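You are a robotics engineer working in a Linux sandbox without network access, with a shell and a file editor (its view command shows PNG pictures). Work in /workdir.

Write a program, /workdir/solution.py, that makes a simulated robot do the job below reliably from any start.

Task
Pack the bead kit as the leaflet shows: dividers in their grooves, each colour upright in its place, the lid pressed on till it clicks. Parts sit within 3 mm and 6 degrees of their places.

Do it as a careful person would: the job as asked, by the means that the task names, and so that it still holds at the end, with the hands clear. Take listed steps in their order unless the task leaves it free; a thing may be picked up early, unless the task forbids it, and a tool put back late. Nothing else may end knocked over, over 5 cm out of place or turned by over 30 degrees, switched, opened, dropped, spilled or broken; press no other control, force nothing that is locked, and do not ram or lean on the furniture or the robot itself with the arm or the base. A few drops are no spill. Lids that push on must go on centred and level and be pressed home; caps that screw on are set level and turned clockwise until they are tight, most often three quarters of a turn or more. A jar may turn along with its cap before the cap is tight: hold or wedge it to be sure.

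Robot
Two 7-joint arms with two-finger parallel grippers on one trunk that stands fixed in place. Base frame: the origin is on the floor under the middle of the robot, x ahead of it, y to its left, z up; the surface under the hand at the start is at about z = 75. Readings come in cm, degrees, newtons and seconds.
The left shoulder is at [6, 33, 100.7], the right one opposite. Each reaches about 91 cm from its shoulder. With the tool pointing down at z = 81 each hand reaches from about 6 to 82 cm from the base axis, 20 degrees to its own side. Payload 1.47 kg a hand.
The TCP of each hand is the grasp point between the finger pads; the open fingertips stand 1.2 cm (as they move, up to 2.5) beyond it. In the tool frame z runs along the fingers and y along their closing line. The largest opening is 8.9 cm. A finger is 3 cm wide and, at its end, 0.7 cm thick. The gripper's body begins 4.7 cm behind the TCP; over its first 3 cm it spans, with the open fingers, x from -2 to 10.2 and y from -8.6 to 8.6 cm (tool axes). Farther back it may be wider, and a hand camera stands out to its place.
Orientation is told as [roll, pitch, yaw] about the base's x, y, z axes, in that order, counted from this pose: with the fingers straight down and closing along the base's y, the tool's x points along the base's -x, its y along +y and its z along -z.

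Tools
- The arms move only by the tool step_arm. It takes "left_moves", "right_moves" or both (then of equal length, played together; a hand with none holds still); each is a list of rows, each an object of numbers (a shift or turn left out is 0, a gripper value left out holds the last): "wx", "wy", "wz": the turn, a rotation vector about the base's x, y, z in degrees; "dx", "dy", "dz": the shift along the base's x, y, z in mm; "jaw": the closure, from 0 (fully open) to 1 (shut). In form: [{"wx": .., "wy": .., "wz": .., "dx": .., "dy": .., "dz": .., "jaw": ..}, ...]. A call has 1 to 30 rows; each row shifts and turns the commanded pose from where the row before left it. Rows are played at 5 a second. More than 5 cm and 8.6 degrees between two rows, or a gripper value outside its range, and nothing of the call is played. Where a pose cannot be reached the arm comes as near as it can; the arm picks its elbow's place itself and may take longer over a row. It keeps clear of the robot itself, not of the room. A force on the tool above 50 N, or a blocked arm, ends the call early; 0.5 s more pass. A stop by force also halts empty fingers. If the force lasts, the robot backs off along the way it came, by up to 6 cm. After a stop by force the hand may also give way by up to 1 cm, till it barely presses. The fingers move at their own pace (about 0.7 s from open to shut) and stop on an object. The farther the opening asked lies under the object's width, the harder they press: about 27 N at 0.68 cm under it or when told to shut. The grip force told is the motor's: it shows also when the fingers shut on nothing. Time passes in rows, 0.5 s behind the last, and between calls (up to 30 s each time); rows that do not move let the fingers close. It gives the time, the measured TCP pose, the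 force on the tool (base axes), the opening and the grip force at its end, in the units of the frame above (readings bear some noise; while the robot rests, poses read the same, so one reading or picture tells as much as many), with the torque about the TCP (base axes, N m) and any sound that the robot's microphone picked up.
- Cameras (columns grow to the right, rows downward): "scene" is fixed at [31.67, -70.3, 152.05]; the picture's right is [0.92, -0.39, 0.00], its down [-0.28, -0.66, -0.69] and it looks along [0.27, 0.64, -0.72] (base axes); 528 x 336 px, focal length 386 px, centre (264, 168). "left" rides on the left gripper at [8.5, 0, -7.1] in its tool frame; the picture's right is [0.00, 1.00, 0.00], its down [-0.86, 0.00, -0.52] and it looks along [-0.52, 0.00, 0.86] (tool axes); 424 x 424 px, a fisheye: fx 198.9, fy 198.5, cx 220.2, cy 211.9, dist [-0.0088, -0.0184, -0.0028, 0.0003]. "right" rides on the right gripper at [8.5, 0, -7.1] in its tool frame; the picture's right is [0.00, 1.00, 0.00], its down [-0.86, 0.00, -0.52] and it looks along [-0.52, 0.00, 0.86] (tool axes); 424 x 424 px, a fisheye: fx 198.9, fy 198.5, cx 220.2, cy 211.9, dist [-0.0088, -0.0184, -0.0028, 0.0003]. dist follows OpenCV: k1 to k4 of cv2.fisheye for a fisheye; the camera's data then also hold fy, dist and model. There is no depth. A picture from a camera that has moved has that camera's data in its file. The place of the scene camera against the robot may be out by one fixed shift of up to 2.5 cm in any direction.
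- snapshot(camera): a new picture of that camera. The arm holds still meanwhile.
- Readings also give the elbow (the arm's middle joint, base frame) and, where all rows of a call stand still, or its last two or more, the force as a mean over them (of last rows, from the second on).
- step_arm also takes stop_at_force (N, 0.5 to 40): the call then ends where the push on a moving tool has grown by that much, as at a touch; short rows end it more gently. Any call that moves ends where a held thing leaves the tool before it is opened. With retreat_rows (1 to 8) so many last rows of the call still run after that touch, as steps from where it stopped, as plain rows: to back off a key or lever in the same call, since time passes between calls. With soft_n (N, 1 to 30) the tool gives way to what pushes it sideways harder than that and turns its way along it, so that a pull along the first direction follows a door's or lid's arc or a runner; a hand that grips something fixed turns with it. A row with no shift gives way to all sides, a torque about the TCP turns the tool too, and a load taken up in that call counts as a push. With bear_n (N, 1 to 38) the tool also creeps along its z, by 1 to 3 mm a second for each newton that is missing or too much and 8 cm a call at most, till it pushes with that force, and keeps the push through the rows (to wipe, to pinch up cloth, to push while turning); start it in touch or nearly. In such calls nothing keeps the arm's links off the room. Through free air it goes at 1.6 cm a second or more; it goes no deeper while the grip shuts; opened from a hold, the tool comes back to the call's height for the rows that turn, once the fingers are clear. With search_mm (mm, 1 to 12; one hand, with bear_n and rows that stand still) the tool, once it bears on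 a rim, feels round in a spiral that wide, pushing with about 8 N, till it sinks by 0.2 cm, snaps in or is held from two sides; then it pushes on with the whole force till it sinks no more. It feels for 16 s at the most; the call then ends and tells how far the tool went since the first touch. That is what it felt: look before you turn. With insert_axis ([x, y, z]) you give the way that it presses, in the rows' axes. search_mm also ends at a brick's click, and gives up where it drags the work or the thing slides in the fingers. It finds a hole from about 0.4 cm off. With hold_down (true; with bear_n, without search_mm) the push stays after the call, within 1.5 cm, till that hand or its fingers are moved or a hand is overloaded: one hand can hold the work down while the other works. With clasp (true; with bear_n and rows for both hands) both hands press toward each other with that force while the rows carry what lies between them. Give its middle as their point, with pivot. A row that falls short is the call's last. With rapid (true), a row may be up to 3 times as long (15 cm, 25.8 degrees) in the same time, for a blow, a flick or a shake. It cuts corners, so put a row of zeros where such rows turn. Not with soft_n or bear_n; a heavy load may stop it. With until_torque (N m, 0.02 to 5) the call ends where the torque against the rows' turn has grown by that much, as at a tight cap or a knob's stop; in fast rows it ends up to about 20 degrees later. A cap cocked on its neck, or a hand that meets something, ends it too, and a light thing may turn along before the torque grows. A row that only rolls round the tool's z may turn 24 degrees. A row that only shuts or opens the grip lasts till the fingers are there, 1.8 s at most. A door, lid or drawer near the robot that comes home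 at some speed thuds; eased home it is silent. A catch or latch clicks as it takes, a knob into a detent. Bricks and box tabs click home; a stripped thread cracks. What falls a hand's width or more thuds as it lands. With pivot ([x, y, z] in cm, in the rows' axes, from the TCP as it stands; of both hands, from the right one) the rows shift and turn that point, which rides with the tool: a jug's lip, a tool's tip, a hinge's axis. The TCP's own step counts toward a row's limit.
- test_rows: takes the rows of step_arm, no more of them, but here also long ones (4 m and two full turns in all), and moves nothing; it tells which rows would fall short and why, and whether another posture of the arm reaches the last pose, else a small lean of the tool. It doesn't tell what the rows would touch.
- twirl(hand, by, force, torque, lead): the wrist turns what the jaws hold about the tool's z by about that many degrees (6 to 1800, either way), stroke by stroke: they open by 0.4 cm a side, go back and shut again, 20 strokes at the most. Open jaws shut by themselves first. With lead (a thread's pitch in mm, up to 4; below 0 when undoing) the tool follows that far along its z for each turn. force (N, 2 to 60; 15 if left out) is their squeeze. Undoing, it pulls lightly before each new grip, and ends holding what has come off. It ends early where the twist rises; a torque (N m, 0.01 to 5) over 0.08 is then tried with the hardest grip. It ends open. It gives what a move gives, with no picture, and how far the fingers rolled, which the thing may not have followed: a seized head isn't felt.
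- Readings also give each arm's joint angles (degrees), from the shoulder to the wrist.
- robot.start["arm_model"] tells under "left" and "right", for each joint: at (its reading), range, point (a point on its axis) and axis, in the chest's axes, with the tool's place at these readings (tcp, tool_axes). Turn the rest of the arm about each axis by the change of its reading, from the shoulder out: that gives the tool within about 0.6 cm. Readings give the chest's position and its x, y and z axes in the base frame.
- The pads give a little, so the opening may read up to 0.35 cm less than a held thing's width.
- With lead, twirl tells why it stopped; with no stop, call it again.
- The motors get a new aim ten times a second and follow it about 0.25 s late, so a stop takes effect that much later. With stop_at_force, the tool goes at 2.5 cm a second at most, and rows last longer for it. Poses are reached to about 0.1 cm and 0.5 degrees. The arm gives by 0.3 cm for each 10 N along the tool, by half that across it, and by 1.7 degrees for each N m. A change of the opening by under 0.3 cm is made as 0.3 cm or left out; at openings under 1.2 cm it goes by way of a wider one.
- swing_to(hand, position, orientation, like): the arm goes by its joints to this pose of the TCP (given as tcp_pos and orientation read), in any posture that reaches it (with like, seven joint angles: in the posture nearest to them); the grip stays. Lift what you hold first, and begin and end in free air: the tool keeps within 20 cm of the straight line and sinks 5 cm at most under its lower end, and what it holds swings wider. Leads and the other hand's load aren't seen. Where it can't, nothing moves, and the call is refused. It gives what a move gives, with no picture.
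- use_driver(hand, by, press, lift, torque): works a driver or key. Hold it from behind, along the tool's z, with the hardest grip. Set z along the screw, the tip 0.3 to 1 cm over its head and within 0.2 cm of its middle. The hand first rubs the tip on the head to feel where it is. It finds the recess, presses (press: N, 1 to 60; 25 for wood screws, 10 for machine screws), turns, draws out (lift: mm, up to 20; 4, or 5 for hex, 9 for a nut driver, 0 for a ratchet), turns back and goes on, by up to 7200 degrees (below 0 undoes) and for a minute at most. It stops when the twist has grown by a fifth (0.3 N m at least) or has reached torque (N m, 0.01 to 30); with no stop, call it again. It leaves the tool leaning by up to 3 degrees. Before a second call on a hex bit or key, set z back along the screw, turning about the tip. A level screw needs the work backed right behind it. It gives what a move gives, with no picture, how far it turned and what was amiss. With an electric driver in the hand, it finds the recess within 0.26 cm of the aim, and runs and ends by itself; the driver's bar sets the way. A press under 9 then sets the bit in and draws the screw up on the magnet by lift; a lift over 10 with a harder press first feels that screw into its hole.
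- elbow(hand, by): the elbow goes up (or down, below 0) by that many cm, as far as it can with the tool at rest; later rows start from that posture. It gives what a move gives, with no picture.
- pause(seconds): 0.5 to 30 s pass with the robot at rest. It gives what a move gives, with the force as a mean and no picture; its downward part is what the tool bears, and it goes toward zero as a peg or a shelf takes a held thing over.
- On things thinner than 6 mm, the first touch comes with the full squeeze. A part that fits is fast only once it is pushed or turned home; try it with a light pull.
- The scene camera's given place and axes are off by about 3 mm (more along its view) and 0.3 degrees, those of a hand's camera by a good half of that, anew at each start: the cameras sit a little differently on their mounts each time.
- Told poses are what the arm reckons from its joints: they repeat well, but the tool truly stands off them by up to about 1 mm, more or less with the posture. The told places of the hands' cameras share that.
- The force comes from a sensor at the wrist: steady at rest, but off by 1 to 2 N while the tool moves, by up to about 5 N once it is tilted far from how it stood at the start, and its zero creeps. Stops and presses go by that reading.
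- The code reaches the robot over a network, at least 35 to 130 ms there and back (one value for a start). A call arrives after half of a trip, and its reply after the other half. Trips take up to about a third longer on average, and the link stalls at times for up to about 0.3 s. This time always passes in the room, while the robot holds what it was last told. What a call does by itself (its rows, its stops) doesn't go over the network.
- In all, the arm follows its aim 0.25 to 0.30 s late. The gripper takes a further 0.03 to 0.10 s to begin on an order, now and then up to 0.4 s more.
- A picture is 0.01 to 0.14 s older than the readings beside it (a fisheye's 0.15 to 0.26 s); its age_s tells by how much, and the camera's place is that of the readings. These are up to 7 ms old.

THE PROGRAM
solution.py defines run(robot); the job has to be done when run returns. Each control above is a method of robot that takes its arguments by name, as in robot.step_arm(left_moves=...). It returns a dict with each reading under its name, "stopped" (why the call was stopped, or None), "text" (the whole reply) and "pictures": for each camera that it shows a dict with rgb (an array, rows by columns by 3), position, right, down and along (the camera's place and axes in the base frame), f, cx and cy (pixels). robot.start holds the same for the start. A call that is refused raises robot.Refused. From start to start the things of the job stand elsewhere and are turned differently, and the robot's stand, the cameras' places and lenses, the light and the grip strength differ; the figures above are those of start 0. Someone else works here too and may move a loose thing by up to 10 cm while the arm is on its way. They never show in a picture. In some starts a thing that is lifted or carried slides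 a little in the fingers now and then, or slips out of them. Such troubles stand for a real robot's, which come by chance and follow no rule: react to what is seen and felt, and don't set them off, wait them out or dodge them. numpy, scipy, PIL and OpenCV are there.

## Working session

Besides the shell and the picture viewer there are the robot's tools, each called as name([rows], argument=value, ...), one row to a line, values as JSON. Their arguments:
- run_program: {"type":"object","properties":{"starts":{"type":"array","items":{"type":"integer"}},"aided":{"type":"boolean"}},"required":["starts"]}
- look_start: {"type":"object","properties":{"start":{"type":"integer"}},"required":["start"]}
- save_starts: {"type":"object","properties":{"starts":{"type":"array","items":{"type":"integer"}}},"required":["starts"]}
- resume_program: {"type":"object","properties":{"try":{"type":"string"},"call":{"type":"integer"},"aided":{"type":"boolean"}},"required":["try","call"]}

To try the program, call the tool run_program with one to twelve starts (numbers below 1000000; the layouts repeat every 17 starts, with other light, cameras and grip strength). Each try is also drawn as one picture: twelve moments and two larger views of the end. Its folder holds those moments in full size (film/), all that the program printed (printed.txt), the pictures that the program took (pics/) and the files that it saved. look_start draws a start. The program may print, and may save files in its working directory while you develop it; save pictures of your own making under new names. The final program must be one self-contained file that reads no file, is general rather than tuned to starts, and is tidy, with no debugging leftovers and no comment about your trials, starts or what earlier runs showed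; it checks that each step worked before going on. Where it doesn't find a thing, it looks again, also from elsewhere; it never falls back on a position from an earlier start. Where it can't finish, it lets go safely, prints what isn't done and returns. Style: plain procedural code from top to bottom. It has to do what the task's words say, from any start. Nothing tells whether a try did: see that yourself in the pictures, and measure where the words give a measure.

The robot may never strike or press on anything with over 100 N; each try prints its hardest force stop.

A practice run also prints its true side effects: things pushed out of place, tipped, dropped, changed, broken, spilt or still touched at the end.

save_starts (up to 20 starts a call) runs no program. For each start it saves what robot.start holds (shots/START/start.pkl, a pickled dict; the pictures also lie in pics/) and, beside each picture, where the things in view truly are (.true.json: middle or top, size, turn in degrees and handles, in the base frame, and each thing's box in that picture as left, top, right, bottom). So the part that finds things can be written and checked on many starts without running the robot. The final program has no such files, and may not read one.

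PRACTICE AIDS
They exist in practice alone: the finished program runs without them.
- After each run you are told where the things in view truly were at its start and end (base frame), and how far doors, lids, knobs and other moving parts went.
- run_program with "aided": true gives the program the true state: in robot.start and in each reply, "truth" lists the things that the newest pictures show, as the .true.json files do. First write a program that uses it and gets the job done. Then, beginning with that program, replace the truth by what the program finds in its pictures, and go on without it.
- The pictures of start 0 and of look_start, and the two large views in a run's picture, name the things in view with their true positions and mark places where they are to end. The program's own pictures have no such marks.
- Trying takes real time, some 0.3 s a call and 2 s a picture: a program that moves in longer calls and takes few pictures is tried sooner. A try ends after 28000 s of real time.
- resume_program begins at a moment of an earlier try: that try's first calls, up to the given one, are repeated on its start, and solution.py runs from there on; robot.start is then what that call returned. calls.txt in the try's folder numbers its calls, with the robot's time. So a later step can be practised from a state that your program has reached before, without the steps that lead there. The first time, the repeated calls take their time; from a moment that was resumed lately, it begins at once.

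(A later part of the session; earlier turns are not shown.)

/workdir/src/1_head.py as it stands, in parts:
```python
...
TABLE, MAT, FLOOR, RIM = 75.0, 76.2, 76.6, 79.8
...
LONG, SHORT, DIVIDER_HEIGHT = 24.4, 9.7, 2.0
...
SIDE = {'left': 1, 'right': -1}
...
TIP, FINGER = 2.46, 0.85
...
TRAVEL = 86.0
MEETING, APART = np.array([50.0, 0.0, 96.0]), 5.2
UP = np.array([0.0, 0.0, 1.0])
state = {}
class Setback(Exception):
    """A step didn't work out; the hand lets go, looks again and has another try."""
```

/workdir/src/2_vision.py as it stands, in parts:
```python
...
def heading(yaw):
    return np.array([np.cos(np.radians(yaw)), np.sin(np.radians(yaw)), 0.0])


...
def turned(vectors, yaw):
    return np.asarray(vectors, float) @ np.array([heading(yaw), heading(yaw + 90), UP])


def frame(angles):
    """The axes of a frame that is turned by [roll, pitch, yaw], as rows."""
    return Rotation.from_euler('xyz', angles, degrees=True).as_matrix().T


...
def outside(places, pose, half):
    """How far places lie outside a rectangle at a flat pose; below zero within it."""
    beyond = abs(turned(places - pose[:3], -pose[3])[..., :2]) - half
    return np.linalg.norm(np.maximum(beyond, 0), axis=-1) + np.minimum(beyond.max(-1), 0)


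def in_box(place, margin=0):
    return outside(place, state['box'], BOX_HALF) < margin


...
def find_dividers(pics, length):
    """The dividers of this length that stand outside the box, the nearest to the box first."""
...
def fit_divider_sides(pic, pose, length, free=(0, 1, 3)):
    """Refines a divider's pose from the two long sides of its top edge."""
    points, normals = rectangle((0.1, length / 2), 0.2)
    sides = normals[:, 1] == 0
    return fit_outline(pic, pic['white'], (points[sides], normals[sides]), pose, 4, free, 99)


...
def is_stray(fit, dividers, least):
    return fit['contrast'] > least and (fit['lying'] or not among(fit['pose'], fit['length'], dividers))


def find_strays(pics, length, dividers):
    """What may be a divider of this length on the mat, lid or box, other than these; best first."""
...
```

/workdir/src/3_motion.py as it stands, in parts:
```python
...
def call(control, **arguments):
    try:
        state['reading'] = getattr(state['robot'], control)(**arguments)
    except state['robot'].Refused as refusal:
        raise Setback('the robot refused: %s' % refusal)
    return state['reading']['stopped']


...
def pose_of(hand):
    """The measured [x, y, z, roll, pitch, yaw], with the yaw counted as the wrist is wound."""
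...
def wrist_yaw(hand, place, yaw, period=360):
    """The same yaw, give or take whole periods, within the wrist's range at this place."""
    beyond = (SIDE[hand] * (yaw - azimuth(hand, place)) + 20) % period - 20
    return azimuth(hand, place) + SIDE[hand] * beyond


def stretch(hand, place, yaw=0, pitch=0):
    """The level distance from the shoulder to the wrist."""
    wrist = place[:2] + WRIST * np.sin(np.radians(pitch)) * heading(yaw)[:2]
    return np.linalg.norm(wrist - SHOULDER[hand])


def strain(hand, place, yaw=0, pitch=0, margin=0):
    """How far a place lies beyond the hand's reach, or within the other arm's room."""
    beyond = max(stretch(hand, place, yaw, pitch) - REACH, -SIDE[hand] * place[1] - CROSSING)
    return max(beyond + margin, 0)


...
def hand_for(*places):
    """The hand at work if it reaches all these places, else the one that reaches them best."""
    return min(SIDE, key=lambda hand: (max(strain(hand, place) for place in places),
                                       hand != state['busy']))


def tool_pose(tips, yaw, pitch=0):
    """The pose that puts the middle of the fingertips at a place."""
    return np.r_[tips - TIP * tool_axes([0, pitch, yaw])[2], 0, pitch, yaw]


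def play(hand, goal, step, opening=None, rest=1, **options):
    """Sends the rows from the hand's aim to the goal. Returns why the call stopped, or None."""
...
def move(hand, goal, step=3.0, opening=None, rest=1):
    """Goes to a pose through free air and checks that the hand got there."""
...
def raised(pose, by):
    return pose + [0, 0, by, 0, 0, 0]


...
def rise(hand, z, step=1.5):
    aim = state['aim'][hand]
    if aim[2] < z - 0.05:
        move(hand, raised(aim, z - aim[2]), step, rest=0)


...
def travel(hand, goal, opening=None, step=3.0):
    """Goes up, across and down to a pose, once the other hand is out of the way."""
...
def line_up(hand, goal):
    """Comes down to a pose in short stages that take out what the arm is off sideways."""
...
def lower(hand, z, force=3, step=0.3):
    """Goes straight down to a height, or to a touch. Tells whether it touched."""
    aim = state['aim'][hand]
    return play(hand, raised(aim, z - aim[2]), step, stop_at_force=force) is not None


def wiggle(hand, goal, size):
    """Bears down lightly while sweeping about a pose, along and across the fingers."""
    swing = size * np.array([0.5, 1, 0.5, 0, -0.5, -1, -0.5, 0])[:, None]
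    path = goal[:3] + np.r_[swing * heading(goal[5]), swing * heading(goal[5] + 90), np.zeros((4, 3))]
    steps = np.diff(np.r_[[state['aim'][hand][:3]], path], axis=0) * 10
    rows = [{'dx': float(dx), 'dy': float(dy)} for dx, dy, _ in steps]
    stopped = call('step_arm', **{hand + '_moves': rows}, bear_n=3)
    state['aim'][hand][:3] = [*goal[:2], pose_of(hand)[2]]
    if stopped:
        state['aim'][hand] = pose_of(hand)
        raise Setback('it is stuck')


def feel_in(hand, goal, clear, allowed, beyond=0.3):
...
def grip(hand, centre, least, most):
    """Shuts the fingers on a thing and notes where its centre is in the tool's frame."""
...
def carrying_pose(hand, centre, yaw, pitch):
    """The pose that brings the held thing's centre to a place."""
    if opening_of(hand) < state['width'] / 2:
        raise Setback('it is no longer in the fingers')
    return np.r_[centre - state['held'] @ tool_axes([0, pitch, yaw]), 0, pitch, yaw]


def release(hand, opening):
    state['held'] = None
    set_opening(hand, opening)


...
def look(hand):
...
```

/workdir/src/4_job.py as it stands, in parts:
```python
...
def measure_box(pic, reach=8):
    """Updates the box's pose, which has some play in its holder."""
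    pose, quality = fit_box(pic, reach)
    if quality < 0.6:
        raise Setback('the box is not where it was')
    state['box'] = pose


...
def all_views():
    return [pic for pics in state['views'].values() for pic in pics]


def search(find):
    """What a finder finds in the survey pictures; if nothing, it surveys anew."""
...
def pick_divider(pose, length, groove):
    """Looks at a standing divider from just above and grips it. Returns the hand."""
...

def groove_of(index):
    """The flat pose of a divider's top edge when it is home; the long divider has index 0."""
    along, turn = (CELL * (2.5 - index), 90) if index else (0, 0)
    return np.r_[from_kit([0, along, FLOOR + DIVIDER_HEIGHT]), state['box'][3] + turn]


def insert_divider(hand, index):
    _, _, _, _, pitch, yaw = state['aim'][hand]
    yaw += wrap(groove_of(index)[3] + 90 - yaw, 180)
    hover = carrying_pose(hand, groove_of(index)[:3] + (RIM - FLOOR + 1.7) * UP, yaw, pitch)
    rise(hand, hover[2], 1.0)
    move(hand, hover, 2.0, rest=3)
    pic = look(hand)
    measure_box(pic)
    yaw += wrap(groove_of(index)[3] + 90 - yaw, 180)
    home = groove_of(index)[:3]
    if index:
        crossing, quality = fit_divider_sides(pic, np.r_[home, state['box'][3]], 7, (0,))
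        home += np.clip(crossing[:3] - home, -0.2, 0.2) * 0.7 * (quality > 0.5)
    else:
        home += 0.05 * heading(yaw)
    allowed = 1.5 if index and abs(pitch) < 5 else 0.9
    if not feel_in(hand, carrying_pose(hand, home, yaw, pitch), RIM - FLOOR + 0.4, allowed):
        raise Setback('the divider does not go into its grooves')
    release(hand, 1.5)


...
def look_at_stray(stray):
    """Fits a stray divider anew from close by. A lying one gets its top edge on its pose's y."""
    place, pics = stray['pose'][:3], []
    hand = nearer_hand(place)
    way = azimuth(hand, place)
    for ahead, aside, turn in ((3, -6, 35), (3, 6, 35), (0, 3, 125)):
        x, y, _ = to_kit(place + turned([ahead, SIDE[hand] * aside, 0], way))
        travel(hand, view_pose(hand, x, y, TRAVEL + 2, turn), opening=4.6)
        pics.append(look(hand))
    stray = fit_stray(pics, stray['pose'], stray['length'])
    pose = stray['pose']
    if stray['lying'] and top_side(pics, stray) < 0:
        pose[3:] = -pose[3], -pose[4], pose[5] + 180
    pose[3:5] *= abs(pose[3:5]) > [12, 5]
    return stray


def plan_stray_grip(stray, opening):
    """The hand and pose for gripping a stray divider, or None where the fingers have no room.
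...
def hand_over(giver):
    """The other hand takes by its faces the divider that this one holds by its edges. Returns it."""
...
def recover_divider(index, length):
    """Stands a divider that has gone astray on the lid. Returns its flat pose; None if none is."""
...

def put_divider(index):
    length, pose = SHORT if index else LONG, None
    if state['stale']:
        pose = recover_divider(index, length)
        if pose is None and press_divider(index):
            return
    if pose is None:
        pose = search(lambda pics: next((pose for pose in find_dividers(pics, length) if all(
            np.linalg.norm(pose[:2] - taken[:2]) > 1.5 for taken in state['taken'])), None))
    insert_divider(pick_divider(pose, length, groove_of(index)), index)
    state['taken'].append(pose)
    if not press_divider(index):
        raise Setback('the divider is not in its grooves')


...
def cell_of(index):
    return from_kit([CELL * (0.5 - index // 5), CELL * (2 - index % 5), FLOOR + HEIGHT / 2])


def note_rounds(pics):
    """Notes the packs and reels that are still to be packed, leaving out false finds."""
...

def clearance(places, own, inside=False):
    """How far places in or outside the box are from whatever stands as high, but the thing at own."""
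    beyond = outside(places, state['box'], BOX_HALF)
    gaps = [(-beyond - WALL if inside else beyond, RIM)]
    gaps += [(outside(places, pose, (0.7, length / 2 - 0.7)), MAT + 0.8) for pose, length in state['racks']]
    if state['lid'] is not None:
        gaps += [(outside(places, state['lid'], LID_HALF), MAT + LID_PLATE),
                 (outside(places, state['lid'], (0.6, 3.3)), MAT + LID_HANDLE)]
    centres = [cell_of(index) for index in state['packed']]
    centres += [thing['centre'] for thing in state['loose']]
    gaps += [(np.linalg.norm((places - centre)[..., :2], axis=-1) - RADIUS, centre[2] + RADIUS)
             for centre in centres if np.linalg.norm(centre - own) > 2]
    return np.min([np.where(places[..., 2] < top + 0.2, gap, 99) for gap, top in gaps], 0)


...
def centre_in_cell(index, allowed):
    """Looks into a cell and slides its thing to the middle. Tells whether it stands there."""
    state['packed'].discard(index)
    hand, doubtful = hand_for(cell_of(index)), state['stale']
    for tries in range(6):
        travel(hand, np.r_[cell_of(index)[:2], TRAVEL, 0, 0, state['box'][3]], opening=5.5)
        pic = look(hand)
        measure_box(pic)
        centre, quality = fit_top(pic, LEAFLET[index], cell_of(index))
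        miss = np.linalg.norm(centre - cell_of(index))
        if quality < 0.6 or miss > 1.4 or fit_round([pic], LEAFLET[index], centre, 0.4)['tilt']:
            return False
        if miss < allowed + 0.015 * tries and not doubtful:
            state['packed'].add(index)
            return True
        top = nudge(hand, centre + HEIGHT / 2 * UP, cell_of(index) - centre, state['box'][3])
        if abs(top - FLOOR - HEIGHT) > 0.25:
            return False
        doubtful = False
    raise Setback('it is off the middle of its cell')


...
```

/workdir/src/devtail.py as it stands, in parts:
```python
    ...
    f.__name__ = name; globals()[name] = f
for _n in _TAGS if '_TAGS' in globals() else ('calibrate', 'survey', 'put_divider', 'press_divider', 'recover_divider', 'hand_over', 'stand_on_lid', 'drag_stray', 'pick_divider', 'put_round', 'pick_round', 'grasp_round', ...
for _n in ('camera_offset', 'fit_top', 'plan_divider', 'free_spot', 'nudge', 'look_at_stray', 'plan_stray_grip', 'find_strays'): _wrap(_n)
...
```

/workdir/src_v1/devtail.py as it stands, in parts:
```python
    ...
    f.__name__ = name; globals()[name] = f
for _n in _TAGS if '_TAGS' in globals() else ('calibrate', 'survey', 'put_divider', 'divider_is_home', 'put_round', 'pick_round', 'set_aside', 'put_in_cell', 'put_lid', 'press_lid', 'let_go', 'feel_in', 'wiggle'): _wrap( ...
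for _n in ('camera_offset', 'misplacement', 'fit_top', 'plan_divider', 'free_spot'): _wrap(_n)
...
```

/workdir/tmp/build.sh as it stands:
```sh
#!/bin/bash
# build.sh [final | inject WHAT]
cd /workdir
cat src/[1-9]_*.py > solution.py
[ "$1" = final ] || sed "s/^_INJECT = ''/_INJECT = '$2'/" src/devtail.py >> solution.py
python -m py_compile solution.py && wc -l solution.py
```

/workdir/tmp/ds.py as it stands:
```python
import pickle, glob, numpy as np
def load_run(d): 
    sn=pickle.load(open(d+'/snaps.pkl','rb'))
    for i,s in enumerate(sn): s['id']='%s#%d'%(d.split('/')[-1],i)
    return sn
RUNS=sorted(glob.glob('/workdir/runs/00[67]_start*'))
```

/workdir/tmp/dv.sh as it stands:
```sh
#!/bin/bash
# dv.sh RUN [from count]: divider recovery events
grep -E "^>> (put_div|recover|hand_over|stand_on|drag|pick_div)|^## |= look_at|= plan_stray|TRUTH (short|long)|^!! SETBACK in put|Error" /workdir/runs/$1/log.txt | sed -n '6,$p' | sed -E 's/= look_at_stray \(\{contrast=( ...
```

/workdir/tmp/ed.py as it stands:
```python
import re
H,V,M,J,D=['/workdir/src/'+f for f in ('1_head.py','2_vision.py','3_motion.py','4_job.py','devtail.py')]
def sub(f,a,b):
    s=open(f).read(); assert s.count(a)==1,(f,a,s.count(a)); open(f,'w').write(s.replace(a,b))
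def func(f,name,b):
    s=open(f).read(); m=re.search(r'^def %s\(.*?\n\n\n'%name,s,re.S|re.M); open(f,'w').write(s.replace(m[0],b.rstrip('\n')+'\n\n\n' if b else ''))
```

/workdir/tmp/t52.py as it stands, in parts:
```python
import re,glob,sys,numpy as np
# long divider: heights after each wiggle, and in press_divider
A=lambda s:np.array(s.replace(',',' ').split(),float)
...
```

```bash
cd /workdir
cat > tmp/t53.py <<'E'
import re,glob,sys,numpy as np
# short dividers: heights at release and in press
A=lambda s:np.array(s.replace(',',' ').split(),float)
n=0
for d in sorted(sum([glob.glob('/workdir/runs/'+a+'_*') for a in sys.argv[1:]],[])):
    L=open(d+'/log.txt').read()
    if '>> put_divider (1)' not in L: continue
    blk=L.split('>> put_divider (1)',1)[1].split('>> put_round')[0]
    out=[]
    for part in blk.split('>> feel_in')[1:]:
        head=part.split('\n')[0]; goal=A(re.search(r'\[([^\]]*)\]',head)[1]); kind=head.split('],')[-1].strip()
        body=re.split(r'>> (?!wiggle)',part)[0]
        P=[(A(m[0]),float(m[2]),m[3]) for m in re.findall(r'\d+ [lr] \[([^\]]*)\] \[([^\]]*)\] F.* op (\S+).*j7 \S+(.*)',body)]
        hs=[round(float(p[0][2]-goal[2]),2) for p in P if 'TOUCH' in p[2]]
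        n+=1
        if '3.60' in kind: out.append('I%d'%goal[4]+str(hs))
        elif 'wiggle' in body or not hs: out.append('p'+str(hs))
    print(d[-11:],' '.join(out)[:200])
E
python tmp/t53.py 023 024 025 026 027; cat tmp/lib.py; sed -n 1,30p tmp/t34.py
```

```text
023_start17 p[] I0[1.22] I-10[-0.01] I-10[0.03] I-20[0.07]
023_start20 I0[3.16] I0[2.98] I0[1.18] I0[1.2]
023_start24 I0[1.22] I0[1.22] I0[1.22] I0[1.23]
023_start26 I0[1.21] I0[1.12] I0[1.17] I0[1.13]
023_start27 I0[1.06] I0[1.15] I0[1.12] I0[1.21]
023_start30 I0[1.76] I0[3.26] I0[1.16] I0[2.43]
023_start31 I0[1.07] I0[1.22] I0[1.09] I0[1.09]
023_start32 I0[1.24] I0[1.22] I0[1.23] I0[1.23]
023_start33 I0[1.12] I0[1.14] p[] I0[1.02] I0[1.15]
024_start43 I0[1.19] I0[1.18] I0[1.17] I0[1.21]
024_start44 I0[1.18] I0[1.19] I0[1.17] I0[1.14]
025_start43 I0[1.08] I0[1.24] I0[1.23] I0[1.2]
025_start44 I0[1.15] I0[1.17] I0[1.16] I0[1.2]
025_start45 I0[1.22] I0[1.23] I0[1.19] I0[1.22]
026_start46 I0[1.07] I-10[-0.01] I-10[0.02] p[] I-20[0.01]
026_start53 I0[1.25] I0[1.25] I0[1.22] I0[1.24]
026_start57 I0[1.15] I0[1.15] I0[1.23] I0[1.21]
027_start18 I0[1.02] I0[1.04] I0[2.24, 1.07] I0[2.57, 1.07]
027_start19 I0[1.21] I0[1.23] I0[1.22] I0[1.22]
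027_start21 I0[1.08] I0[1.14] I0[1.14] I0[1.18]
027_start22 I0[1.21] I0[1.18] I0[1.24] I0[2.54, 1.1]
027_start23 I0[1.1] I0[1.11] I0[1.18] I0[1.13]
027_start25 I0[1.14] p[] I0[1.08] I0[1.16] p[] p[] p[] p[] p[]
027_start28 I0[1.21] I0[1.25] I0[1.16] I0[1.21]
027_start29 I0[1.01] I-10[-0.02] I-10[0.02] I-20[-0.03]
import sys; sys.path.insert(0,'/workdir/tmp')
import warnings; warnings.filterwarnings('ignore')
exec(open('/workdir/src/1_head.py').read()+open('/workdir/src/2_vision.py').read())
from ds import load_run, RUNS
from cam import save
import pickle
def P(s,offset=np.zeros(3)): return prepare(s['pic'],np.r_[s['pos'],s['ori']],s['op'],offset)
def setbox(sn):
    X,Y,_=[t for t in sn[0]['truth'] if 'long' in t['name']][0]['centre']; state['box']=np.array([X-9.5,Y,RIM,0]); return X,Y
def sheet(ims,cols,f='/workdir/tmp/a.png'):
    ims=[np.dstack([i]*3) if i.ndim==2 else i for i in ims]
    H=max(i.shape[0] for i in ims);W=max(i.shape[1] for i in ims)
    ims=[cv2.copyMakeBorder(np.uint8(i),0,H-i.shape[0],0,W-i.shape[1],0) for i in ims]
    while len(ims)%cols: ims.append(np.zeros_like(ims[0]))
    save(f,np.vstack([np.hstack(ims[i:i+cols]) for i in range(0,len(ims),cols)]))
def label(im,t):
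    im=np.ascontiguousarray(im); cv2.putText(im,t,(2,12),0,0.42,(255,255,0),1); return im
def load2(d):
    """dataset with the TCP taken from the camera's place, and per-hand offsets"""
    sn=load_run(d); setbox(sn); mount={}
    for s in sn[:3]:
        if s['cam']!='scene': mount[s['cam']]=tool_axes(s['ori'])@(np.array(s['pic']['position'])-s['pos'])
    for s in sn:
        if s['cam']!='scene': s['pos']=np.array(s['pic']['position'])-mount[s['cam']]@tool_axes(s['ori'])
    off={}
    for h in SIDE:
        o=[camera_offset(P(s)) for s in sn if s['cam']==h and s['tag'] in('long over','short over') and s['op']>.1 and abs(s['ori'][1])<3]
        o=[v for v in o if v is not None]
        off[h]=np.median(o,0) if o else None; off[h+'all']=o
    return sn,off
import glob
def load3(d):
    """new-style dataset: returns snaps, list of true rounds (start)"""
    sn=load_run(d); state['box']=[s for s in sn if s['tag']=='survey'][-1]['box'].copy()
    cast={}
    for s in sn: s['cast']=cast.setdefault(s['cam'],colour_cast(s['pic']))
    return sn
def Q(s): 
    return prepare(s['pic'],np.r_[s['pos'],s['ori']],s['op'],s['off'],s['cast'])
def true_rounds(sn):
    T={}
    for s in sn:
        for t in s['truth']:
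            if 'pack' in t['name'] or 'reel' in t['name']: T[tuple(t['centre'])]=t
    return list(T.values())
SURVEYS=['/workdir/runs/'+x for x in '019_start1 012_start2 010_start3 011_start4 015_start5 019_start6 019_start7 015_start8 012_start11 019_start12 010_start13 010_start14 010_start15 010_start16'.split()]
# close-up test of fit_round on logged pick_round pairs
from lib import *
import re,os
from multiprocessing import Pool
cv2.setNumThreads(1)
def one(d):
    sn=load3(d); L=open(d+'/log.txt').read().split('\n'); last=[]; out=[]; Qs=[]; done=set()
    for l in L:
        m=re.match(r'  snap (\d+)',l)
        if m: last.append(int(m[1]))
        m=re.search(r'fit_round 2 \{kind=(\w+) centre=\[([^\]]*)\]',l)
        if m:
            kind=m[1]; place=np.array(m[2].split(),float); S=[sn[i] for i in last[-2:]]; state['box']=S[-1]['box']
            T=[t for t in S[-1]['truth'] if 'centre' in t and ('reel' if kind=='reel' else 'pack') in t['name']]
            t=min(T,key=lambda t:np.linalg.norm(place-t['centre']))
            if np.linalg.norm(place-t['centre'])>2 or (kind,tuple(t['centre'])) in done: continue
            done.add((kind,tuple(t['centre'])))
            pics=[Q(s) for s in S]; r=fit_round(pics,kind,np.array(t['centre'])+[.2,-.2,0]); r2=fit_round(pics[1:],kind,r['centre'],.4)
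            e=r['centre']-t['centre']; Qs.append((kind,r['quality'],r2['quality'],np.linalg.norm(e[:2]),t['tilt']))
            if min(r['quality'],r2['quality'])<.55 or np.linalg.norm(e[:2])>.25 or abs(r['tilt']-t['tilt'])>5: out.append('%s#%d q%.2f/%.2f e%.2f t%d/%d'%(kind,last[-1],r['quality'],r2['quality'],np.linalg.norm(e[:2]),r['tilt'],t['tilt']))
    return d[-11:]+' '+' | '.join(out),Qs
if __name__=='__main__':
    D=[d for pat in (sys.argv[1:] or ['01[1259]_*']) for d in sorted(glob.glob('/workdir/runs/'+pat)) if os.path.exists(d+'/snaps.pkl')]; A=[]
    with Pool(2) as p:
        for o,q in p.imap(one,D):
            A+=q
            if len(o)>13: print(o)
    for k in dict.fromkeys(LEAFLET):
        a=np.array([x[1:4] for x in A if x[0]==k]); print(k,len(a),'q med/min',np.median(a[:,:2],0).round(2),a[:,:2].min(0).round(2),'e',np.median(a[:,2]).round(2),a[:,2].max().round(2))
```

```bash
cd /workdir && cp -r src src_v3 && cat > tmp/edit1.py <<'E'
import sys; sys.path.insert(0,'/workdir/tmp')
from ed import *
func(M,'wiggle','''def wiggle(hand, goal, size):
    """Bears down lightly while sweeping about a pose: along the fingers, across them and round."""
    swing = size * np.array([0.5, 1, 0.5, 0, -0.5, -1, -0.5, 0])[:, None]
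    ways = heading(goal[5]), heading(goal[5] + 90), UP / 2
    path = np.concatenate([swing * way for way in ways] + [np.zeros((4, 3))])
    steps = np.diff(path, axis=0, prepend=[(state['aim'][hand] - goal)[:3] * [1, 1, 0]]) * 10
    rows = [dict(zip(('dx', 'dy', 'wz'), map(float, step))) for step in steps]
    stopped = call('step_arm', **{hand + '_moves': rows}, bear_n=3)
    state['aim'][hand][:3] = [*goal[:2], pose_of(hand)[2]]
    if stopped:
        state['aim'][hand] = pose_of(hand)
        raise Setback('it is stuck')
''')
sub(J,"allowed = 1.5 if index and abs(pitch) < 5 else 0.9","allowed = 1.5 if index and abs(pitch) < 5 else 0.5")
func(J,'press_divider','''def look_down(hand, place):
    """A picture from above a place in the box, with the box's pose brought up to date."""
    travel(hand, np.r_[place[:2], TRAVEL, 0, 0, state['box'][3]], opening=5.5)
    pic = look(hand)
    measure_box(pic)
    return pic


def divider_is_home(index):
    """Looks whether a divider runs along its grooves, and feels whether both halves are down."""
    half = length_of(index) / 2
    hand = hand_for(*groove_of(index)[:3] + np.outer([half, -half], heading(groove_of(index)[3] + 90)))
    pic = look_down(hand, groove_of(index))
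    groove = groove_of(index)
    pose, quality = fit_divider_sides(pic, groove, 2 * half)
    ends = pose[:3] + np.outer([half, -half], heading(pose[3] + 90))
    if quality < 0.5 or outside(ends, groove, (0.3, 2 * half)).max() > 0:
        return False
    for along in (half - 2.4, 2.4 - half):
        goal = tool_pose(groove[:3] + along * heading(groove[3] + 90),
                         wrist_yaw(hand, groove, groove[3], 180))
        travel(hand, raised(goal, 2.5), opening=0)
        if not lower(hand, goal[2] - 0.6) or abs(pose_of(hand)[2] - goal[2]) > 0.3:
            return False
    return True
''')
sub(J,'''def groove_of(index):
    """The flat pose of a divider's top edge when it is home; the long divider has index 0."""
''','''def length_of(index):
    """The long divider has index 0, and the short ones follow from left to right."""
    return SHORT if index else LONG


def groove_of(index):
    """The flat pose of a divider's top edge when it is home."""
''')
sub(J,'''    pose[3:5] *= abs(pose[3:5]) > [12, 5]
    return stray
''','''    pose[2] = max(pose[2], MAT + (0.2 if stray['lying'] else DIVIDER_HEIGHT))
    pose[3:5] *= abs(pose[3:5]) > [12 if in_box(pose[:3]) else 90, 5]
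    return stray
''')
func(J,'plan_stray_grip','''def plan_stray_grip(stray, opening, dividers):
    """The hand and pose for gripping a stray divider, and whether that hold can stand it up.

    A standing one is taken by its faces. A lying one is taken by its edges, if there is room
    then so that enough of it lies ahead for the other hand.
    """
    pose, lying, end = stray['pose'], stray['lying'], stray['length'] / 2 + 0.4
    profile = (0, 0), (FINGER, 0), (1.45, 0.9), (1.9, 3)
    fingers = np.array([(x, side * (opening / 2 + y), z + (0.2 if lying else -0.8))
                        for x in (-1.5, 0, 1.5) for side in (1, -1) for y, z in profile])
    plans = []
    for along, way, lean in product(np.linspace(-end, end, 33), (1, -1), [0] if lying else (0, 20, -20)):
        place, axes = pose[:3] + along * frame(pose[3:])[0], frame(pose[3:] + [lean, 0, 0])
        room = clearance(place + fingers @ axes, pose[:3], in_box(pose[:3]), dividers).min()
        handy = not lying or (way == 1 and along < end - APART)
        for hand in SIDE if room > 0.05 else ():
            yaw = wrist_yaw(hand, place, pose[5] + 90 - 90 * way)
            goal = np.r_[place + (TIP - 0.97) * axes[2], way * (pose[3] + lean), way * pose[4], yaw]
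            cost = (abs(along + APART / 2 * lying) / 4 - place[2] - 4 * min(room, 0.4) + abs(lean) / 25
                    + 3 * strain(hand, place, yaw, goal[4]) + stretch(hand, place) / 50
                    + abs(SIDE[hand] * yaw - 35) / 300 - 3 * handy)
            plans.append((cost, hand, goal, handy))
    if not plans:
        raise Setback('there is no room to grip the stray divider')
    return min(plans, key=lambda plan: plan[0])[1:]
''')
func(J,'drag_stray','''def grip_stray(stray, dividers):
    """Grips and lifts a stray divider. Returns the hand, and whether its hold can stand it up."""
    opening = 2.8 if stray['lying'] else 1.5
    hand, goal, handy = plan_stray_grip(stray, opening, dividers)
    travel(hand, raised(goal, 4), opening)
    line_up(hand, raised(goal, 1.8))
    if lower(hand, goal[2], 2) and stray['lying']:
        play(hand, state['aim'][hand], 1, rest=4, bear_n=3)
        state['aim'][hand][2] = pose_of(hand)[2]
    if stray['lying']:
        grip(hand, stray['pose'][:3] - 0.2 * UP, 1.7, 2.3)
    else:
        grip(hand, stray['pose'][:3], 0.1, 0.5)
    rise(hand, TRAVEL + 1, 1.0)
    return hand, handy
''')
func(J,'stand_on_lid','''def set_on_lid(hand, stray):
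    """Stands or lays the held divider on the lid's plate, and notes its new pose."""
    lid, (*place, _, _, line) = state['lid'], stray['pose']
    shift, turn = ([3.3, 0, 0], 90) if stray['length'] == LONG else ([0, 7.5, 0], 0)
    top = min((lid[:3] + side * turned(shift, lid[3]) for side in (1, -1)),
              key=lambda spot: np.linalg.norm(spot - place))
    top[2] += 0.3 if stray['lying'] else DIVIDER_HEIGHT
    yaw = wrist_yaw(hand, top, lid[3] + turn, 180)
    stray['pose'] = np.r_[top, 0, 0, yaw + 180 * round((line - state['source'][5]) / 180)]
    state['source'] = goal = carrying_pose(hand, top, yaw, 0)
    travel(hand, raised(goal, 4), step=2.0)
    move(hand, raised(goal, 1.2), 1.5, rest=0)
    if stray['lying']:
        lower(hand, top[2] + TIP, 2)
    elif not lower(hand, goal[2] - 0.8, 2):
        raise Setback('there is nothing under the divider')
    release(hand, state['width'] + 1.5)
    rise(hand, TRAVEL)
''')
func(J,'recover_divider','''def recover_divider(index):
    """Stands a divider that has gone astray on the lid. Returns its flat pose; None if none is."""
    search(find_lid)
    placed = [(groove_of(n), length_of(n)) for n in range(index)]
    known = placed + state['racks']
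    looks = map(look_at_stray, find_strays(all_views(), length_of(index), known)[:3])
    stray = next((fit for fit in looks if is_stray(fit, known, 0.33)), None)
    if stray is None:
        return None
    note_rounds(all_views())
    state['views'].clear()
    for _ in range(2):
        hand, handy = grip_stray(stray, placed + state['racks'][index + 1:])
        if handy and stray['lying']:
            hand, stray['lying'] = hand_over(hand), False
        set_on_lid(hand, stray)
        if handy:
            return np.r_[stray['pose'][:3], stray['pose'][5] - 90]
    raise Setback('the stray divider will not stand up')
''')
func(J,'put_divider','''def put_divider(index):
    if state['stale'] and divider_is_home(index):
        return
    length, pose = length_of(index), recover_divider(index) if state['stale'] else None
    if pose is None:
        pose = search(lambda pics: next((pose for pose in find_dividers(pics, length) if all(
            np.linalg.norm(pose[:2] - taken[:2]) > 1.5 for taken in state['taken'])), None))
    insert_divider(pick_divider(pose, length, groove_of(index)), index)
    state['taken'].append(pose)
    if not divider_is_home(index):
        raise Setback('the divider is not in its grooves')
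''')
sub(J,'''def clearance(places, own, inside=False):''','''def clearance(places, own, inside=False, dividers=()):''')
sub(J,'''    if state['lid'] is not None:
        gaps +=''','''    gaps += [(outside(places, pose, (0.1, length / 2)), pose[2] - 0.3) for pose, length in dividers]
    if state['lid'] is not None:
        gaps +=''')
sub(J,'''        travel(hand, np.r_[cell_of(index)[:2], TRAVEL, 0, 0, state['box'][3]], opening=5.5)
        pic = look(hand)
        measure_box(pic)
        centre,''','''        pic = look_down(hand, cell_of(index))
        centre,''')
sub(D,"'press_divider', ","'divider_is_home', ")
sub(D,"'stand_on_lid', 'drag_stray', ","'set_on_lid', 'grip_stray', ")
E
python tmp/edit1.py && sed -i 's/stand_on|drag|pick_div/set_on|grip_stray|pick_div/; s/stand_on_lid/set_on_lid/g; s/drag_stray/grip_stray/g; s/ DRAG/ GRIP/; s/ STAND/ SET/' tmp/dv.sh && tmp/build.sh inject dividerlong && grep -n "state\['lid'\]" src/*.py
```

```text
1566 solution.py
src/4_job.py:269:    lid, (*place, _, _, line) = state['lid'], stray['pose']
src/4_job.py:331:    state['lid'], state['loose'] = find_lid(pics), []
src/4_job.py:361:    if state['lid'] is not None:
src/4_job.py:362:        gaps += [(outside(places, state['lid'], LID_HALF), MAT + LID_PLATE),
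src/4_job.py:363:                 (outside(places, state['lid'], (0.6, 3.3)), MAT + LID_HANDLE)]
```

run_program(starts=[58,59,60,61,62,63], aided=true)

```text
start 58: the program ran to its end; ended at 514 s after 222 calls; force stops 0; side effects: none; picture: runs/035_start58/film.png
truly, at the start (base frame, cm): long divider middle [63.5, 0.0, 77.2], turned -90.0 degrees; short divider middle [57.0, 18.5, 77.2], turned 0.0 degrees; short divider middle [57.0, 22.5, 77.2], turned 0.0 degrees; short divider middle [57.0, 26.5, 77.2], turned 0.0 degrees; short divider middle [57.0, 30.5, 77.2], turned 0.0 degrees; pony bead pack middle [47.3, -32.6, 77.7], turned 147.0 degrees; pony bead pack middle [39.4, 16.4, 77.7], turned 16.0 degrees; pony bead pack middle [59.4, -19.9, 77.7], turned 149.0 degrees; pony bead pack middle [36.4, 21.7, 77.7], turned -161.0 degrees; elastic cord reel middle [41.0, -27.3, 77.7], turned 66.0 degrees; elastic cord reel middle [37.5, 33.1, 77.7], turned -111.0 degrees; pony bead pack middle [70.1, 30.3, 76.6], turned -95.0 degrees; pony bead pack middle [50.7, -16.4, 77.7], turned -52.0 degrees; pony bead pack middle [61.8, -33.5, 77.7], turned -154.0 degrees; pony bead pack middle [66.3, -15.5, 77.7], turned -105.0 degrees; bead kit lid middle [40.8, 0.0, 78.0], turned -90.0 degrees
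truly, at the end (base frame, cm): long divider middle [56.9, 0.0, 76.7], turned -90.0 degrees; short divider middle [57.0, 18.5, 77.2], turned 0.0 degrees; short divider middle [57.0, 22.5, 77.2], turned 0.0 degrees; short divider middle [57.0, 26.5, 77.2], turned 0.0 degrees; short divider middle [57.0, 30.5, 77.2], turned 0.0 degrees; pony bead pack middle [47.3, -32.6, 77.7], turned 147.0 degrees; pony bead pack middle [39.4, 16.4, 77.7], turned 16.0 degrees; pony bead pack middle [59.4, -19.9, 77.7], turned 149.0 degrees; pony bead pack middle [36.4, 21.7, 77.7], turned -161.0 degrees; elastic cord reel middle [41.0, -27.3, 77.7], turned 66.0 degrees; elastic cord reel middle [37.5, 33.1, 77.7], turned -111.0 degrees; pony bead pack middle [70.1, 30.3, 76.6], turned -95.0 degrees; pony bead pack middle [50.7, -16.4, 77.7], turned -52.0 degrees; pony bead pack middle [61.8, -33.5, 77.7], turned -154.0 degrees; pony bead pack middle [66.3, -15.5, 77.7], turned -105.0 degrees; bead kit lid middle [40.8, 0.0, 78.0], turned -90.0 degrees
long divider: injected drop.
long divider: there is no room to grip the stray divider.
long divider: there is no room to grip the stray divider.
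long divider: there is no room to grip the stray divider.
long divider: there is no room to grip the stray divider.
long divider: there is no room to grip the stray divider.
Not done: long divider, short divider 1, short divider 2, short divider 3, short divider 4, cell 1 (red), cell 2 (orange), cell 3 (yellow), cell 4 (green), cell 5 (reel), cell 6 (reel), cell 7 (pink), cell 8 (purple), cell 9 (blue), cell 10 (teal), check of cell 10, check of cell 5, check of cell 4, check of cell 9, check of cell 8, check of cell 3, check of cell 2, check of cell 7, check of cell 6, check of cell 1, lid
elbow 35.6 time 514 pics 88

start 59: the program ran to its end; ended at 916 s after 404 calls; force stops 0; side effects: none; picture: runs/035_start59/film.png
truly, at the start (base frame, cm): long divider middle [68.5, 5.0, 77.2], turned -90.0 degrees; short divider middle [62.0, 23.5, 77.2], turned 0.0 degrees; short divider middle [62.0, 27.5, 77.2], turned 0.0 degrees; short divider middle [62.0, 31.5, 77.2], turned 0.0 degrees; short divider middle [62.0, 35.5, 77.2], turned 0.0 degrees; pony bead pack middle [67.4, -30.0, 77.7], turned -136.0 degrees; pony bead pack middle [58.0, 44.9, 76.6], turned 2.0 degrees; pony bead pack middle [63.8, -15.4, 77.7], turned 170.0 degrees; pony bead pack middle [49.6, 44.7, 76.6], turned 177.0 degrees; elastic cord reel middle [48.0, -19.2, 77.7], turned -93.0 degrees; elastic cord reel middle [45.9, 29.4, 77.7], turned -56.0 degrees; pony bead pack middle [35.9, 20.8, 76.6], turned 95.0 degrees; pony bead pack middle [56.5, -14.1, 77.7], turned 171.0 degrees; pony bead pack middle [59.0, -22.3, 77.7], turned -74.0 degrees; pony bead pack middle [67.3, -22.0, 77.7], turned 96.0 degrees; bead kit lid middle [45.8, 5.0, 78.0], turned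 -90.0 degrees
truly, at the end (base frame, cm): long divider middle [59.0, 5.1, 77.6], turned -90.0 degrees; short divider middle [59.1, 12.4, 77.6], turned 0.0 degrees; short divider middle [60.5, 18.3, 78.1], turned -1.0 degrees; short divider middle [62.0, 31.5, 77.2], turned 0.0 degrees; short divider middle [62.0, 35.5, 77.2], turned 0.0 degrees; pony bead pack middle [67.4, -30.0, 77.7], turned -136.0 degrees; pony bead pack middle [58.0, 44.9, 76.6], turned 2.0 degrees; pony bead pack middle [63.8, -15.4, 77.7], turned 170.0 degrees; pony bead pack middle [49.6, 44.7, 76.6], turned 177.0 degrees; elastic cord reel middle [48.0, -19.2, 77.7], turned -93.0 degrees; elastic cord reel middle [45.9, 29.4, 77.7], turned -56.0 degrees; pony bead pack middle [35.9, 20.8, 76.6], turned 95.0 degrees; pony bead pack middle [56.5, -14.1, 77.7], turned 171.0 degrees; pony bead pack middle [59.0, -22.3, 77.7], turned -74.0 degrees; pony bead pack middle [67.3, -22.0, 77.7], turned 96.0 degrees; bead kit lid middle [45.8, 5.0, 78.0], turned -90.0 degrees
long divider: injected drop.
short divider 1: it slipped out of the fingers.
short divider 2: injected drop.
short divider 2: there is no room to grip the stray divider.
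short divider 2: there is no room to grip the stray divider.
short divider 2: there is no room to grip the stray divider.
short divider 2: there is no room to grip the stray divider.
short divider 2: there is no room to grip the stray divider.
Not done: short divider 2, short divider 3, short divider 4, cell 1 (red), cell 2 (orange), cell 3 (yellow), cell 4 (green), cell 5 (reel), cell 6 (reel), cell 7 (pink), cell 8 (purple), cell 9 (blue), cell 10 (teal), check of cell 10, check of cell 5, check of cell 4, check of cell 9, check of cell 8, check of cell 3, check of cell 2, check of cell 7, check of cell 6, check of cell 1, lid
elbow 46.9 time 915 pics 140

start 60: the program ran to its end; ended at 707 s after 313 calls; force stops 0; side effects: none; picture: runs/035_start60/film.png
truly, at the start (base frame, cm): long divider middle [58.5, 0.0, 77.2], turned -90.0 degrees; short divider middle [52.0, 18.5, 77.2], turned 0.0 degrees; short divider middle [52.0, 22.5, 77.2], turned 0.0 degrees; short divider middle [52.0, 26.5, 77.2], turned 0.0 degrees; short divider middle [52.0, 30.5, 77.2], turned 0.0 degrees; pony bead pack middle [55.5, -35.1, 77.7], turned 95.0 degrees; pony bead pack middle [36.2, 28.0, 77.7], turned -74.0 degrees; pony bead pack middle [46.9, -18.8, 77.7], turned 173.0 degrees; pony bead pack middle [32.7, 34.0, 77.7], turned 62.0 degrees; elastic cord reel middle [40.5, -27.1, 77.7], turned -149.0 degrees; elastic cord reel middle [30.4, 20.6, 77.7], turned -18.0 degrees; pony bead pack middle [57.6, 34.8, 77.7], turned 51.0 degrees; pony bead pack middle [42.0, -18.5, 77.7], turned -90.0 degrees; pony bead pack middle [36.4, -21.2, 77.7], turned -19.0 degrees; pony bead pack middle [63.8, -29.1, 76.5], turned 115.0 degrees; bead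 kit lid middle [35.8, 0.0, 78.0], turned -90.0 degrees
truly, at the end (base frame, cm): long divider middle [49.0, 0.1, 77.6], turned -90.0 degrees; short divider middle [50.4, 14.8, 76.3], turned 0.0 degrees; short divider middle [52.0, 22.5, 77.2], turned 0.0 degrees; short divider middle [52.0, 26.5, 77.2], turned 0.0 degrees; short divider middle [52.0, 30.5, 77.2], turned 0.0 degrees; pony bead pack middle [55.5, -35.1, 77.7], turned 95.0 degrees; pony bead pack middle [36.2, 28.0, 77.7], turned -74.0 degrees; pony bead pack middle [46.9, -18.8, 77.7], turned 173.0 degrees; pony bead pack middle [32.7, 34.0, 77.7], turned 62.0 degrees; elastic cord reel middle [40.5, -27.1, 77.7], turned -149.0 degrees; elastic cord reel middle [30.4, 20.6, 77.7], turned -18.0 degrees; pony bead pack middle [57.6, 34.8, 77.7], turned 51.0 degrees; pony bead pack middle [42.0, -18.5, 77.7], turned -90.0 degrees; pony bead pack middle [36.4, -21.2, 77.7], turned -19.0 degrees; pony bead pack middle [63.8, -29.1, 76.5], turned 115.0 degrees; bead kit lid middle [35.8, 0.0, 78.0], turned -90.0 degrees
long divider: injected drop.
short divider 1: injected drop.
short divider 1: the fingers missed it.
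short divider 1: the fingers missed it.
short divider 1: the fingers missed it.
short divider 1: the fingers missed it.
short divider 1: there is no room to grip the stray divider.
Not done: short divider 1, short divider 2, short divider 3, short divider 4, cell 1 (red), cell 2 (orange), cell 3 (yellow), cell 4 (green), cell 5 (reel), cell 6 (reel), cell 7 (pink), cell 8 (purple), cell 9 (blue), cell 10 (teal), check of cell 10, check of cell 5, check of cell 4, check of cell 9, check of cell 8, check of cell 3, check of cell 2, check of cell 7, check of cell 6, check of cell 1, lid
elbow 36.6 time 706 pics 100

start 61: the program ran to its end; ended at 896 s after 536 calls; force stops 0; side effects: none; picture: runs/035_start61/film.png
truly, at the start (base frame, cm): long divider middle [63.5, -10.0, 77.2], turned -90.0 degrees; short divider middle [57.0, 8.5, 77.2], turned 0.0 degrees; short divider middle [57.0, 12.5, 77.2], turned 0.0 degrees; short divider middle [57.0, 16.5, 77.2], turned 0.0 degrees; short divider middle [57.0, 20.5, 77.2], turned 0.0 degrees; pony bead pack middle [64.0, -44.3, 77.7], turned 124.0 degrees; pony bead pack middle [45.2, 22.5, 77.7], turned 112.0 degrees; pony bead pack middle [56.9, -28.6, 77.7], turned 7.0 degrees; pony bead pack middle [60.5, 25.1, 77.7], turned -6.0 degrees; elastic cord reel middle [37.5, -31.4, 77.7], turned -129.0 degrees; elastic cord reel middle [36.0, 17.0, 77.7], turned -1.0 degrees; pony bead pack middle [54.0, 28.4, 76.5], turned -71.0 degrees; pony bead pack middle [52.0, -29.1, 77.7], turned -81.0 degrees; pony bead pack middle [44.3, -42.7, 77.7], turned 53.0 degrees; pony bead pack middle [65.4, -25.5, 77.7], turned 13.0 degrees; bead kit lid middle [40.8, -10.0, 78.0], turned -90.0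 degrees
truly, at the end (base frame, cm): long divider middle [57.9, -9.9, 77.6], turned -91.0 degrees; short divider middle [57.0, 8.5, 77.2], turned 0.0 degrees; short divider middle [57.0, 12.5, 77.2], turned 0.0 degrees; short divider middle [57.0, 16.5, 77.2], turned 0.0 degrees; short divider middle [57.0, 20.5, 77.2], turned 0.0 degrees; pony bead pack middle [64.0, -44.3, 77.7], turned 124.0 degrees; pony bead pack middle [45.2, 22.5, 77.7], turned 112.0 degrees; pony bead pack middle [56.9, -28.6, 77.7], turned 7.0 degrees; pony bead pack middle [60.5, 25.1, 77.7], turned -6.0 degrees; elastic cord reel middle [37.5, -31.4, 77.7], turned -129.0 degrees; elastic cord reel middle [36.0, 17.0, 77.7], turned -1.0 degrees; pony bead pack middle [54.0, 28.4, 76.5], turned -71.0 degrees; pony bead pack middle [52.0, -29.1, 77.7], turned -81.0 degrees; pony bead pack middle [44.3, -42.7, 77.7], turned 53.0 degrees; pony bead pack middle [65.4, -25.5, 77.7], turned 13.0 degrees; bead kit lid middle [40.8, -10.0, 78.0], turned -90.0 degrees
long divider: injected drop.
long divider: it is nowhere to be seen.
long divider: it is nowhere to be seen.
long divider: it is nowhere to be seen.
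long divider: it is nowhere to be seen.
long divider: it is nowhere to be seen.
Not done: long divider, short divider 1, short divider 2, short divider 3, short divider 4, cell 1 (red), cell 2 (orange), cell 3 (yellow), cell 4 (green), cell 5 (reel), cell 6 (reel), cell 7 (pink), cell 8 (purple), cell 9 (blue), cell 10 (teal), check of cell 10, check of cell 5, check of cell 4, check of cell 9, check of cell 8, check of cell 3, check of cell 2, check of cell 7, check of cell 6, check of cell 1, lid
elbow 44.3 time 896 pics 223

start 62: the program ran to its end; ended at 968 s after 564 calls; force stops 0; side effects: none; picture: runs/035_start62/film.png
truly, at the start (base frame, cm): long divider middle [73.5, 10.0, 77.2], turned -90.0 degrees; short divider middle [67.0, 28.5, 77.2], turned 0.0 degrees; short divider middle [67.0, 32.5, 77.2], turned 0.0 degrees; short divider middle [67.0, 36.5, 77.2], turned 0.0 degrees; short divider middle [67.0, 40.5, 77.2], turned 0.0 degrees; pony bead pack middle [75.7, -21.5, 77.7], turned 10.0 degrees; pony bead pack middle [62.2, 45.9, 77.7], turned -127.0 degrees; pony bead pack middle [50.3, -8.7, 77.7], turned 17.0 degrees; pony bead pack middle [45.7, 28.2, 77.7], turned -128.0 degrees; elastic cord reel middle [59.1, -23.5, 77.7], turned 123.0 degrees; elastic cord reel middle [57.0, 40.1, 77.7], turned 163.0 degrees; pony bead pack middle [75.8, 43.1, 77.7], turned 68.0 degrees; pony bead pack middle [62.2, -8.4, 77.7], turned 28.0 degrees; pony bead pack middle [48.4, -19.0, 77.7], turned 174.0 degrees; pony bead pack middle [75.2, -11.2, 77.7], turned 90.0 degrees; bead kit lid middle [47.4, 9.9, 78.0], turned -88.0 degrees
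truly, at the end (base frame, cm): long divider middle [73.5, 10.0, 77.2], turned -90.0 degrees; short divider middle [67.0, 28.5, 77.2], turned 0.0 degrees; short divider middle [67.0, 32.5, 77.2], turned 0.0 degrees; short divider middle [67.0, 36.5, 77.2], turned 0.0 degrees; short divider middle [67.0, 40.5, 77.2], turned 0.0 degrees; pony bead pack middle [75.7, -21.5, 77.7], turned 10.0 degrees; pony bead pack middle [62.2, 45.9, 77.7], turned -127.0 degrees; pony bead pack middle [50.3, -8.7, 77.7], turned 17.0 degrees; pony bead pack middle [45.7, 28.2, 77.7], turned -128.0 degrees; elastic cord reel middle [59.1, -23.5, 77.7], turned 123.0 degrees; elastic cord reel middle [57.0, 40.1, 77.7], turned 163.0 degrees; pony bead pack middle [75.8, 43.1, 77.7], turned 68.0 degrees; pony bead pack middle [62.2, -8.4, 77.7], turned 28.0 degrees; pony bead pack middle [48.4, -19.0, 77.7], turned 174.0 degrees; pony bead pack middle [75.2, -11.2, 77.7], turned 90.0 degrees; bead kit lid middle [47.4, 9.9, 78.0], turned -88.0 degrees
long divider: it is nowhere to be seen.
long divider: it is nowhere to be seen.
long divider: it is nowhere to be seen.
long divider: it is nowhere to be seen.
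long divider: it is nowhere to be seen.
long divider: it is nowhere to be seen.
Not done: long divider, short divider 1, short divider 2, short divider 3, short divider 4, cell 1 (red), cell 2 (orange), cell 3 (yellow), cell 4 (green), cell 5 (reel), cell 6 (reel), cell 7 (pink), cell 8 (purple), cell 9 (blue), cell 10 (teal), check of cell 10, check of cell 5, check of cell 4, check of cell 9, check of cell 8, check of cell 3, check of cell 2, check of cell 7, check of cell 6, check of cell 1, lid
elbow 51.4 time 968 pics 252

start 63: the program ran to its end; ended at 799 s after 507 calls; force stops 0; side effects: none; picture: runs/035_start63/film.png
truly, at the start (base frame, cm): long divider middle [73.5, -10.0, 77.2], turned -90.0 degrees; short divider middle [67.0, 8.5, 77.2], turned 0.0 degrees; short divider middle [67.0, 12.5, 77.2], turned 0.0 degrees; short divider middle [67.0, 16.5, 77.2], turned 0.0 degrees; short divider middle [67.0, 20.5, 77.2], turned 0.0 degrees; pony bead pack middle [72.2, -44.0, 77.7], turned 55.0 degrees; pony bead pack middle [55.0, 10.8, 77.7], turned -100.0 degrees; pony bead pack middle [70.5, -28.5, 77.7], turned -90.0 degrees; pony bead pack middle [47.1, 18.8, 77.7], turned -84.0 degrees; elastic cord reel middle [53.6, -42.7, 77.7], turned -77.0 degrees; elastic cord reel middle [61.9, 25.6, 77.7], turned 124.0 degrees; pony bead pack middle [54.7, 25.1, 77.7], turned -98.0 degrees; pony bead pack middle [59.1, -26.7, 77.7], turned 162.0 degrees; pony bead pack middle [50.3, -32.6, 77.7], turned 39.0 degrees; pony bead pack middle [71.0, -37.2, 77.7], turned 101.0 degrees; bead kit lid middle [50.8, -10.0, 78.0], turned -90.0 degrees
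truly, at the end (base frame, cm): long divider middle [69.5, -9.9, 78.1], turned -90.0 degrees; short divider middle [67.0, 8.5, 77.2], turned 0.0 degrees; short divider middle [67.0, 12.5, 77.2], turned 0.0 degrees; short divider middle [67.0, 16.5, 77.2], turned 0.0 degrees; short divider middle [67.0, 20.5, 77.2], turned 0.0 degrees; pony bead pack middle [72.2, -44.0, 77.7], turned 55.0 degrees; pony bead pack middle [55.0, 10.8, 77.7], turned -100.0 degrees; pony bead pack middle [70.5, -28.5, 77.7], turned -90.0 degrees; pony bead pack middle [47.1, 18.8, 77.7], turned -84.0 degrees; elastic cord reel middle [53.6, -42.7, 77.7], turned -77.0 degrees; elastic cord reel middle [61.9, 25.6, 77.7], turned 124.0 degrees; pony bead pack middle [54.7, 25.1, 77.7], turned -98.0 degrees; pony bead pack middle [59.1, -26.7, 77.7], turned 162.0 degrees; pony bead pack middle [50.3, -32.6, 77.7], turned 39.0 degrees; pony bead pack middle [71.0, -37.2, 77.7], turned 101.0 degrees; bead kit lid middle [50.8, -10.0, 78.0], turned -90.0 degrees
long divider: injected drop.
long divider: it is nowhere to be seen.
long divider: it is nowhere to be seen.
long divider: it is nowhere to be seen.
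long divider: it is nowhere to be seen.
long divider: it is nowhere to be seen.
Not done: long divider, short divider 1, short divider 2, short divider 3, short divider 4, cell 1 (red), cell 2 (orange), cell 3 (yellow), cell 4 (green), cell 5 (reel), cell 6 (reel), cell 7 (pink), cell 8 (purple), cell 9 (blue), cell 10 (teal), check of cell 10, check of cell 5, check of cell 4, check of cell 9, check of cell 8, check of cell 3, check of cell 2, check of cell 7, check of cell 6, check of cell 1, lid
elbow 44.4 time 799 pics 223
```

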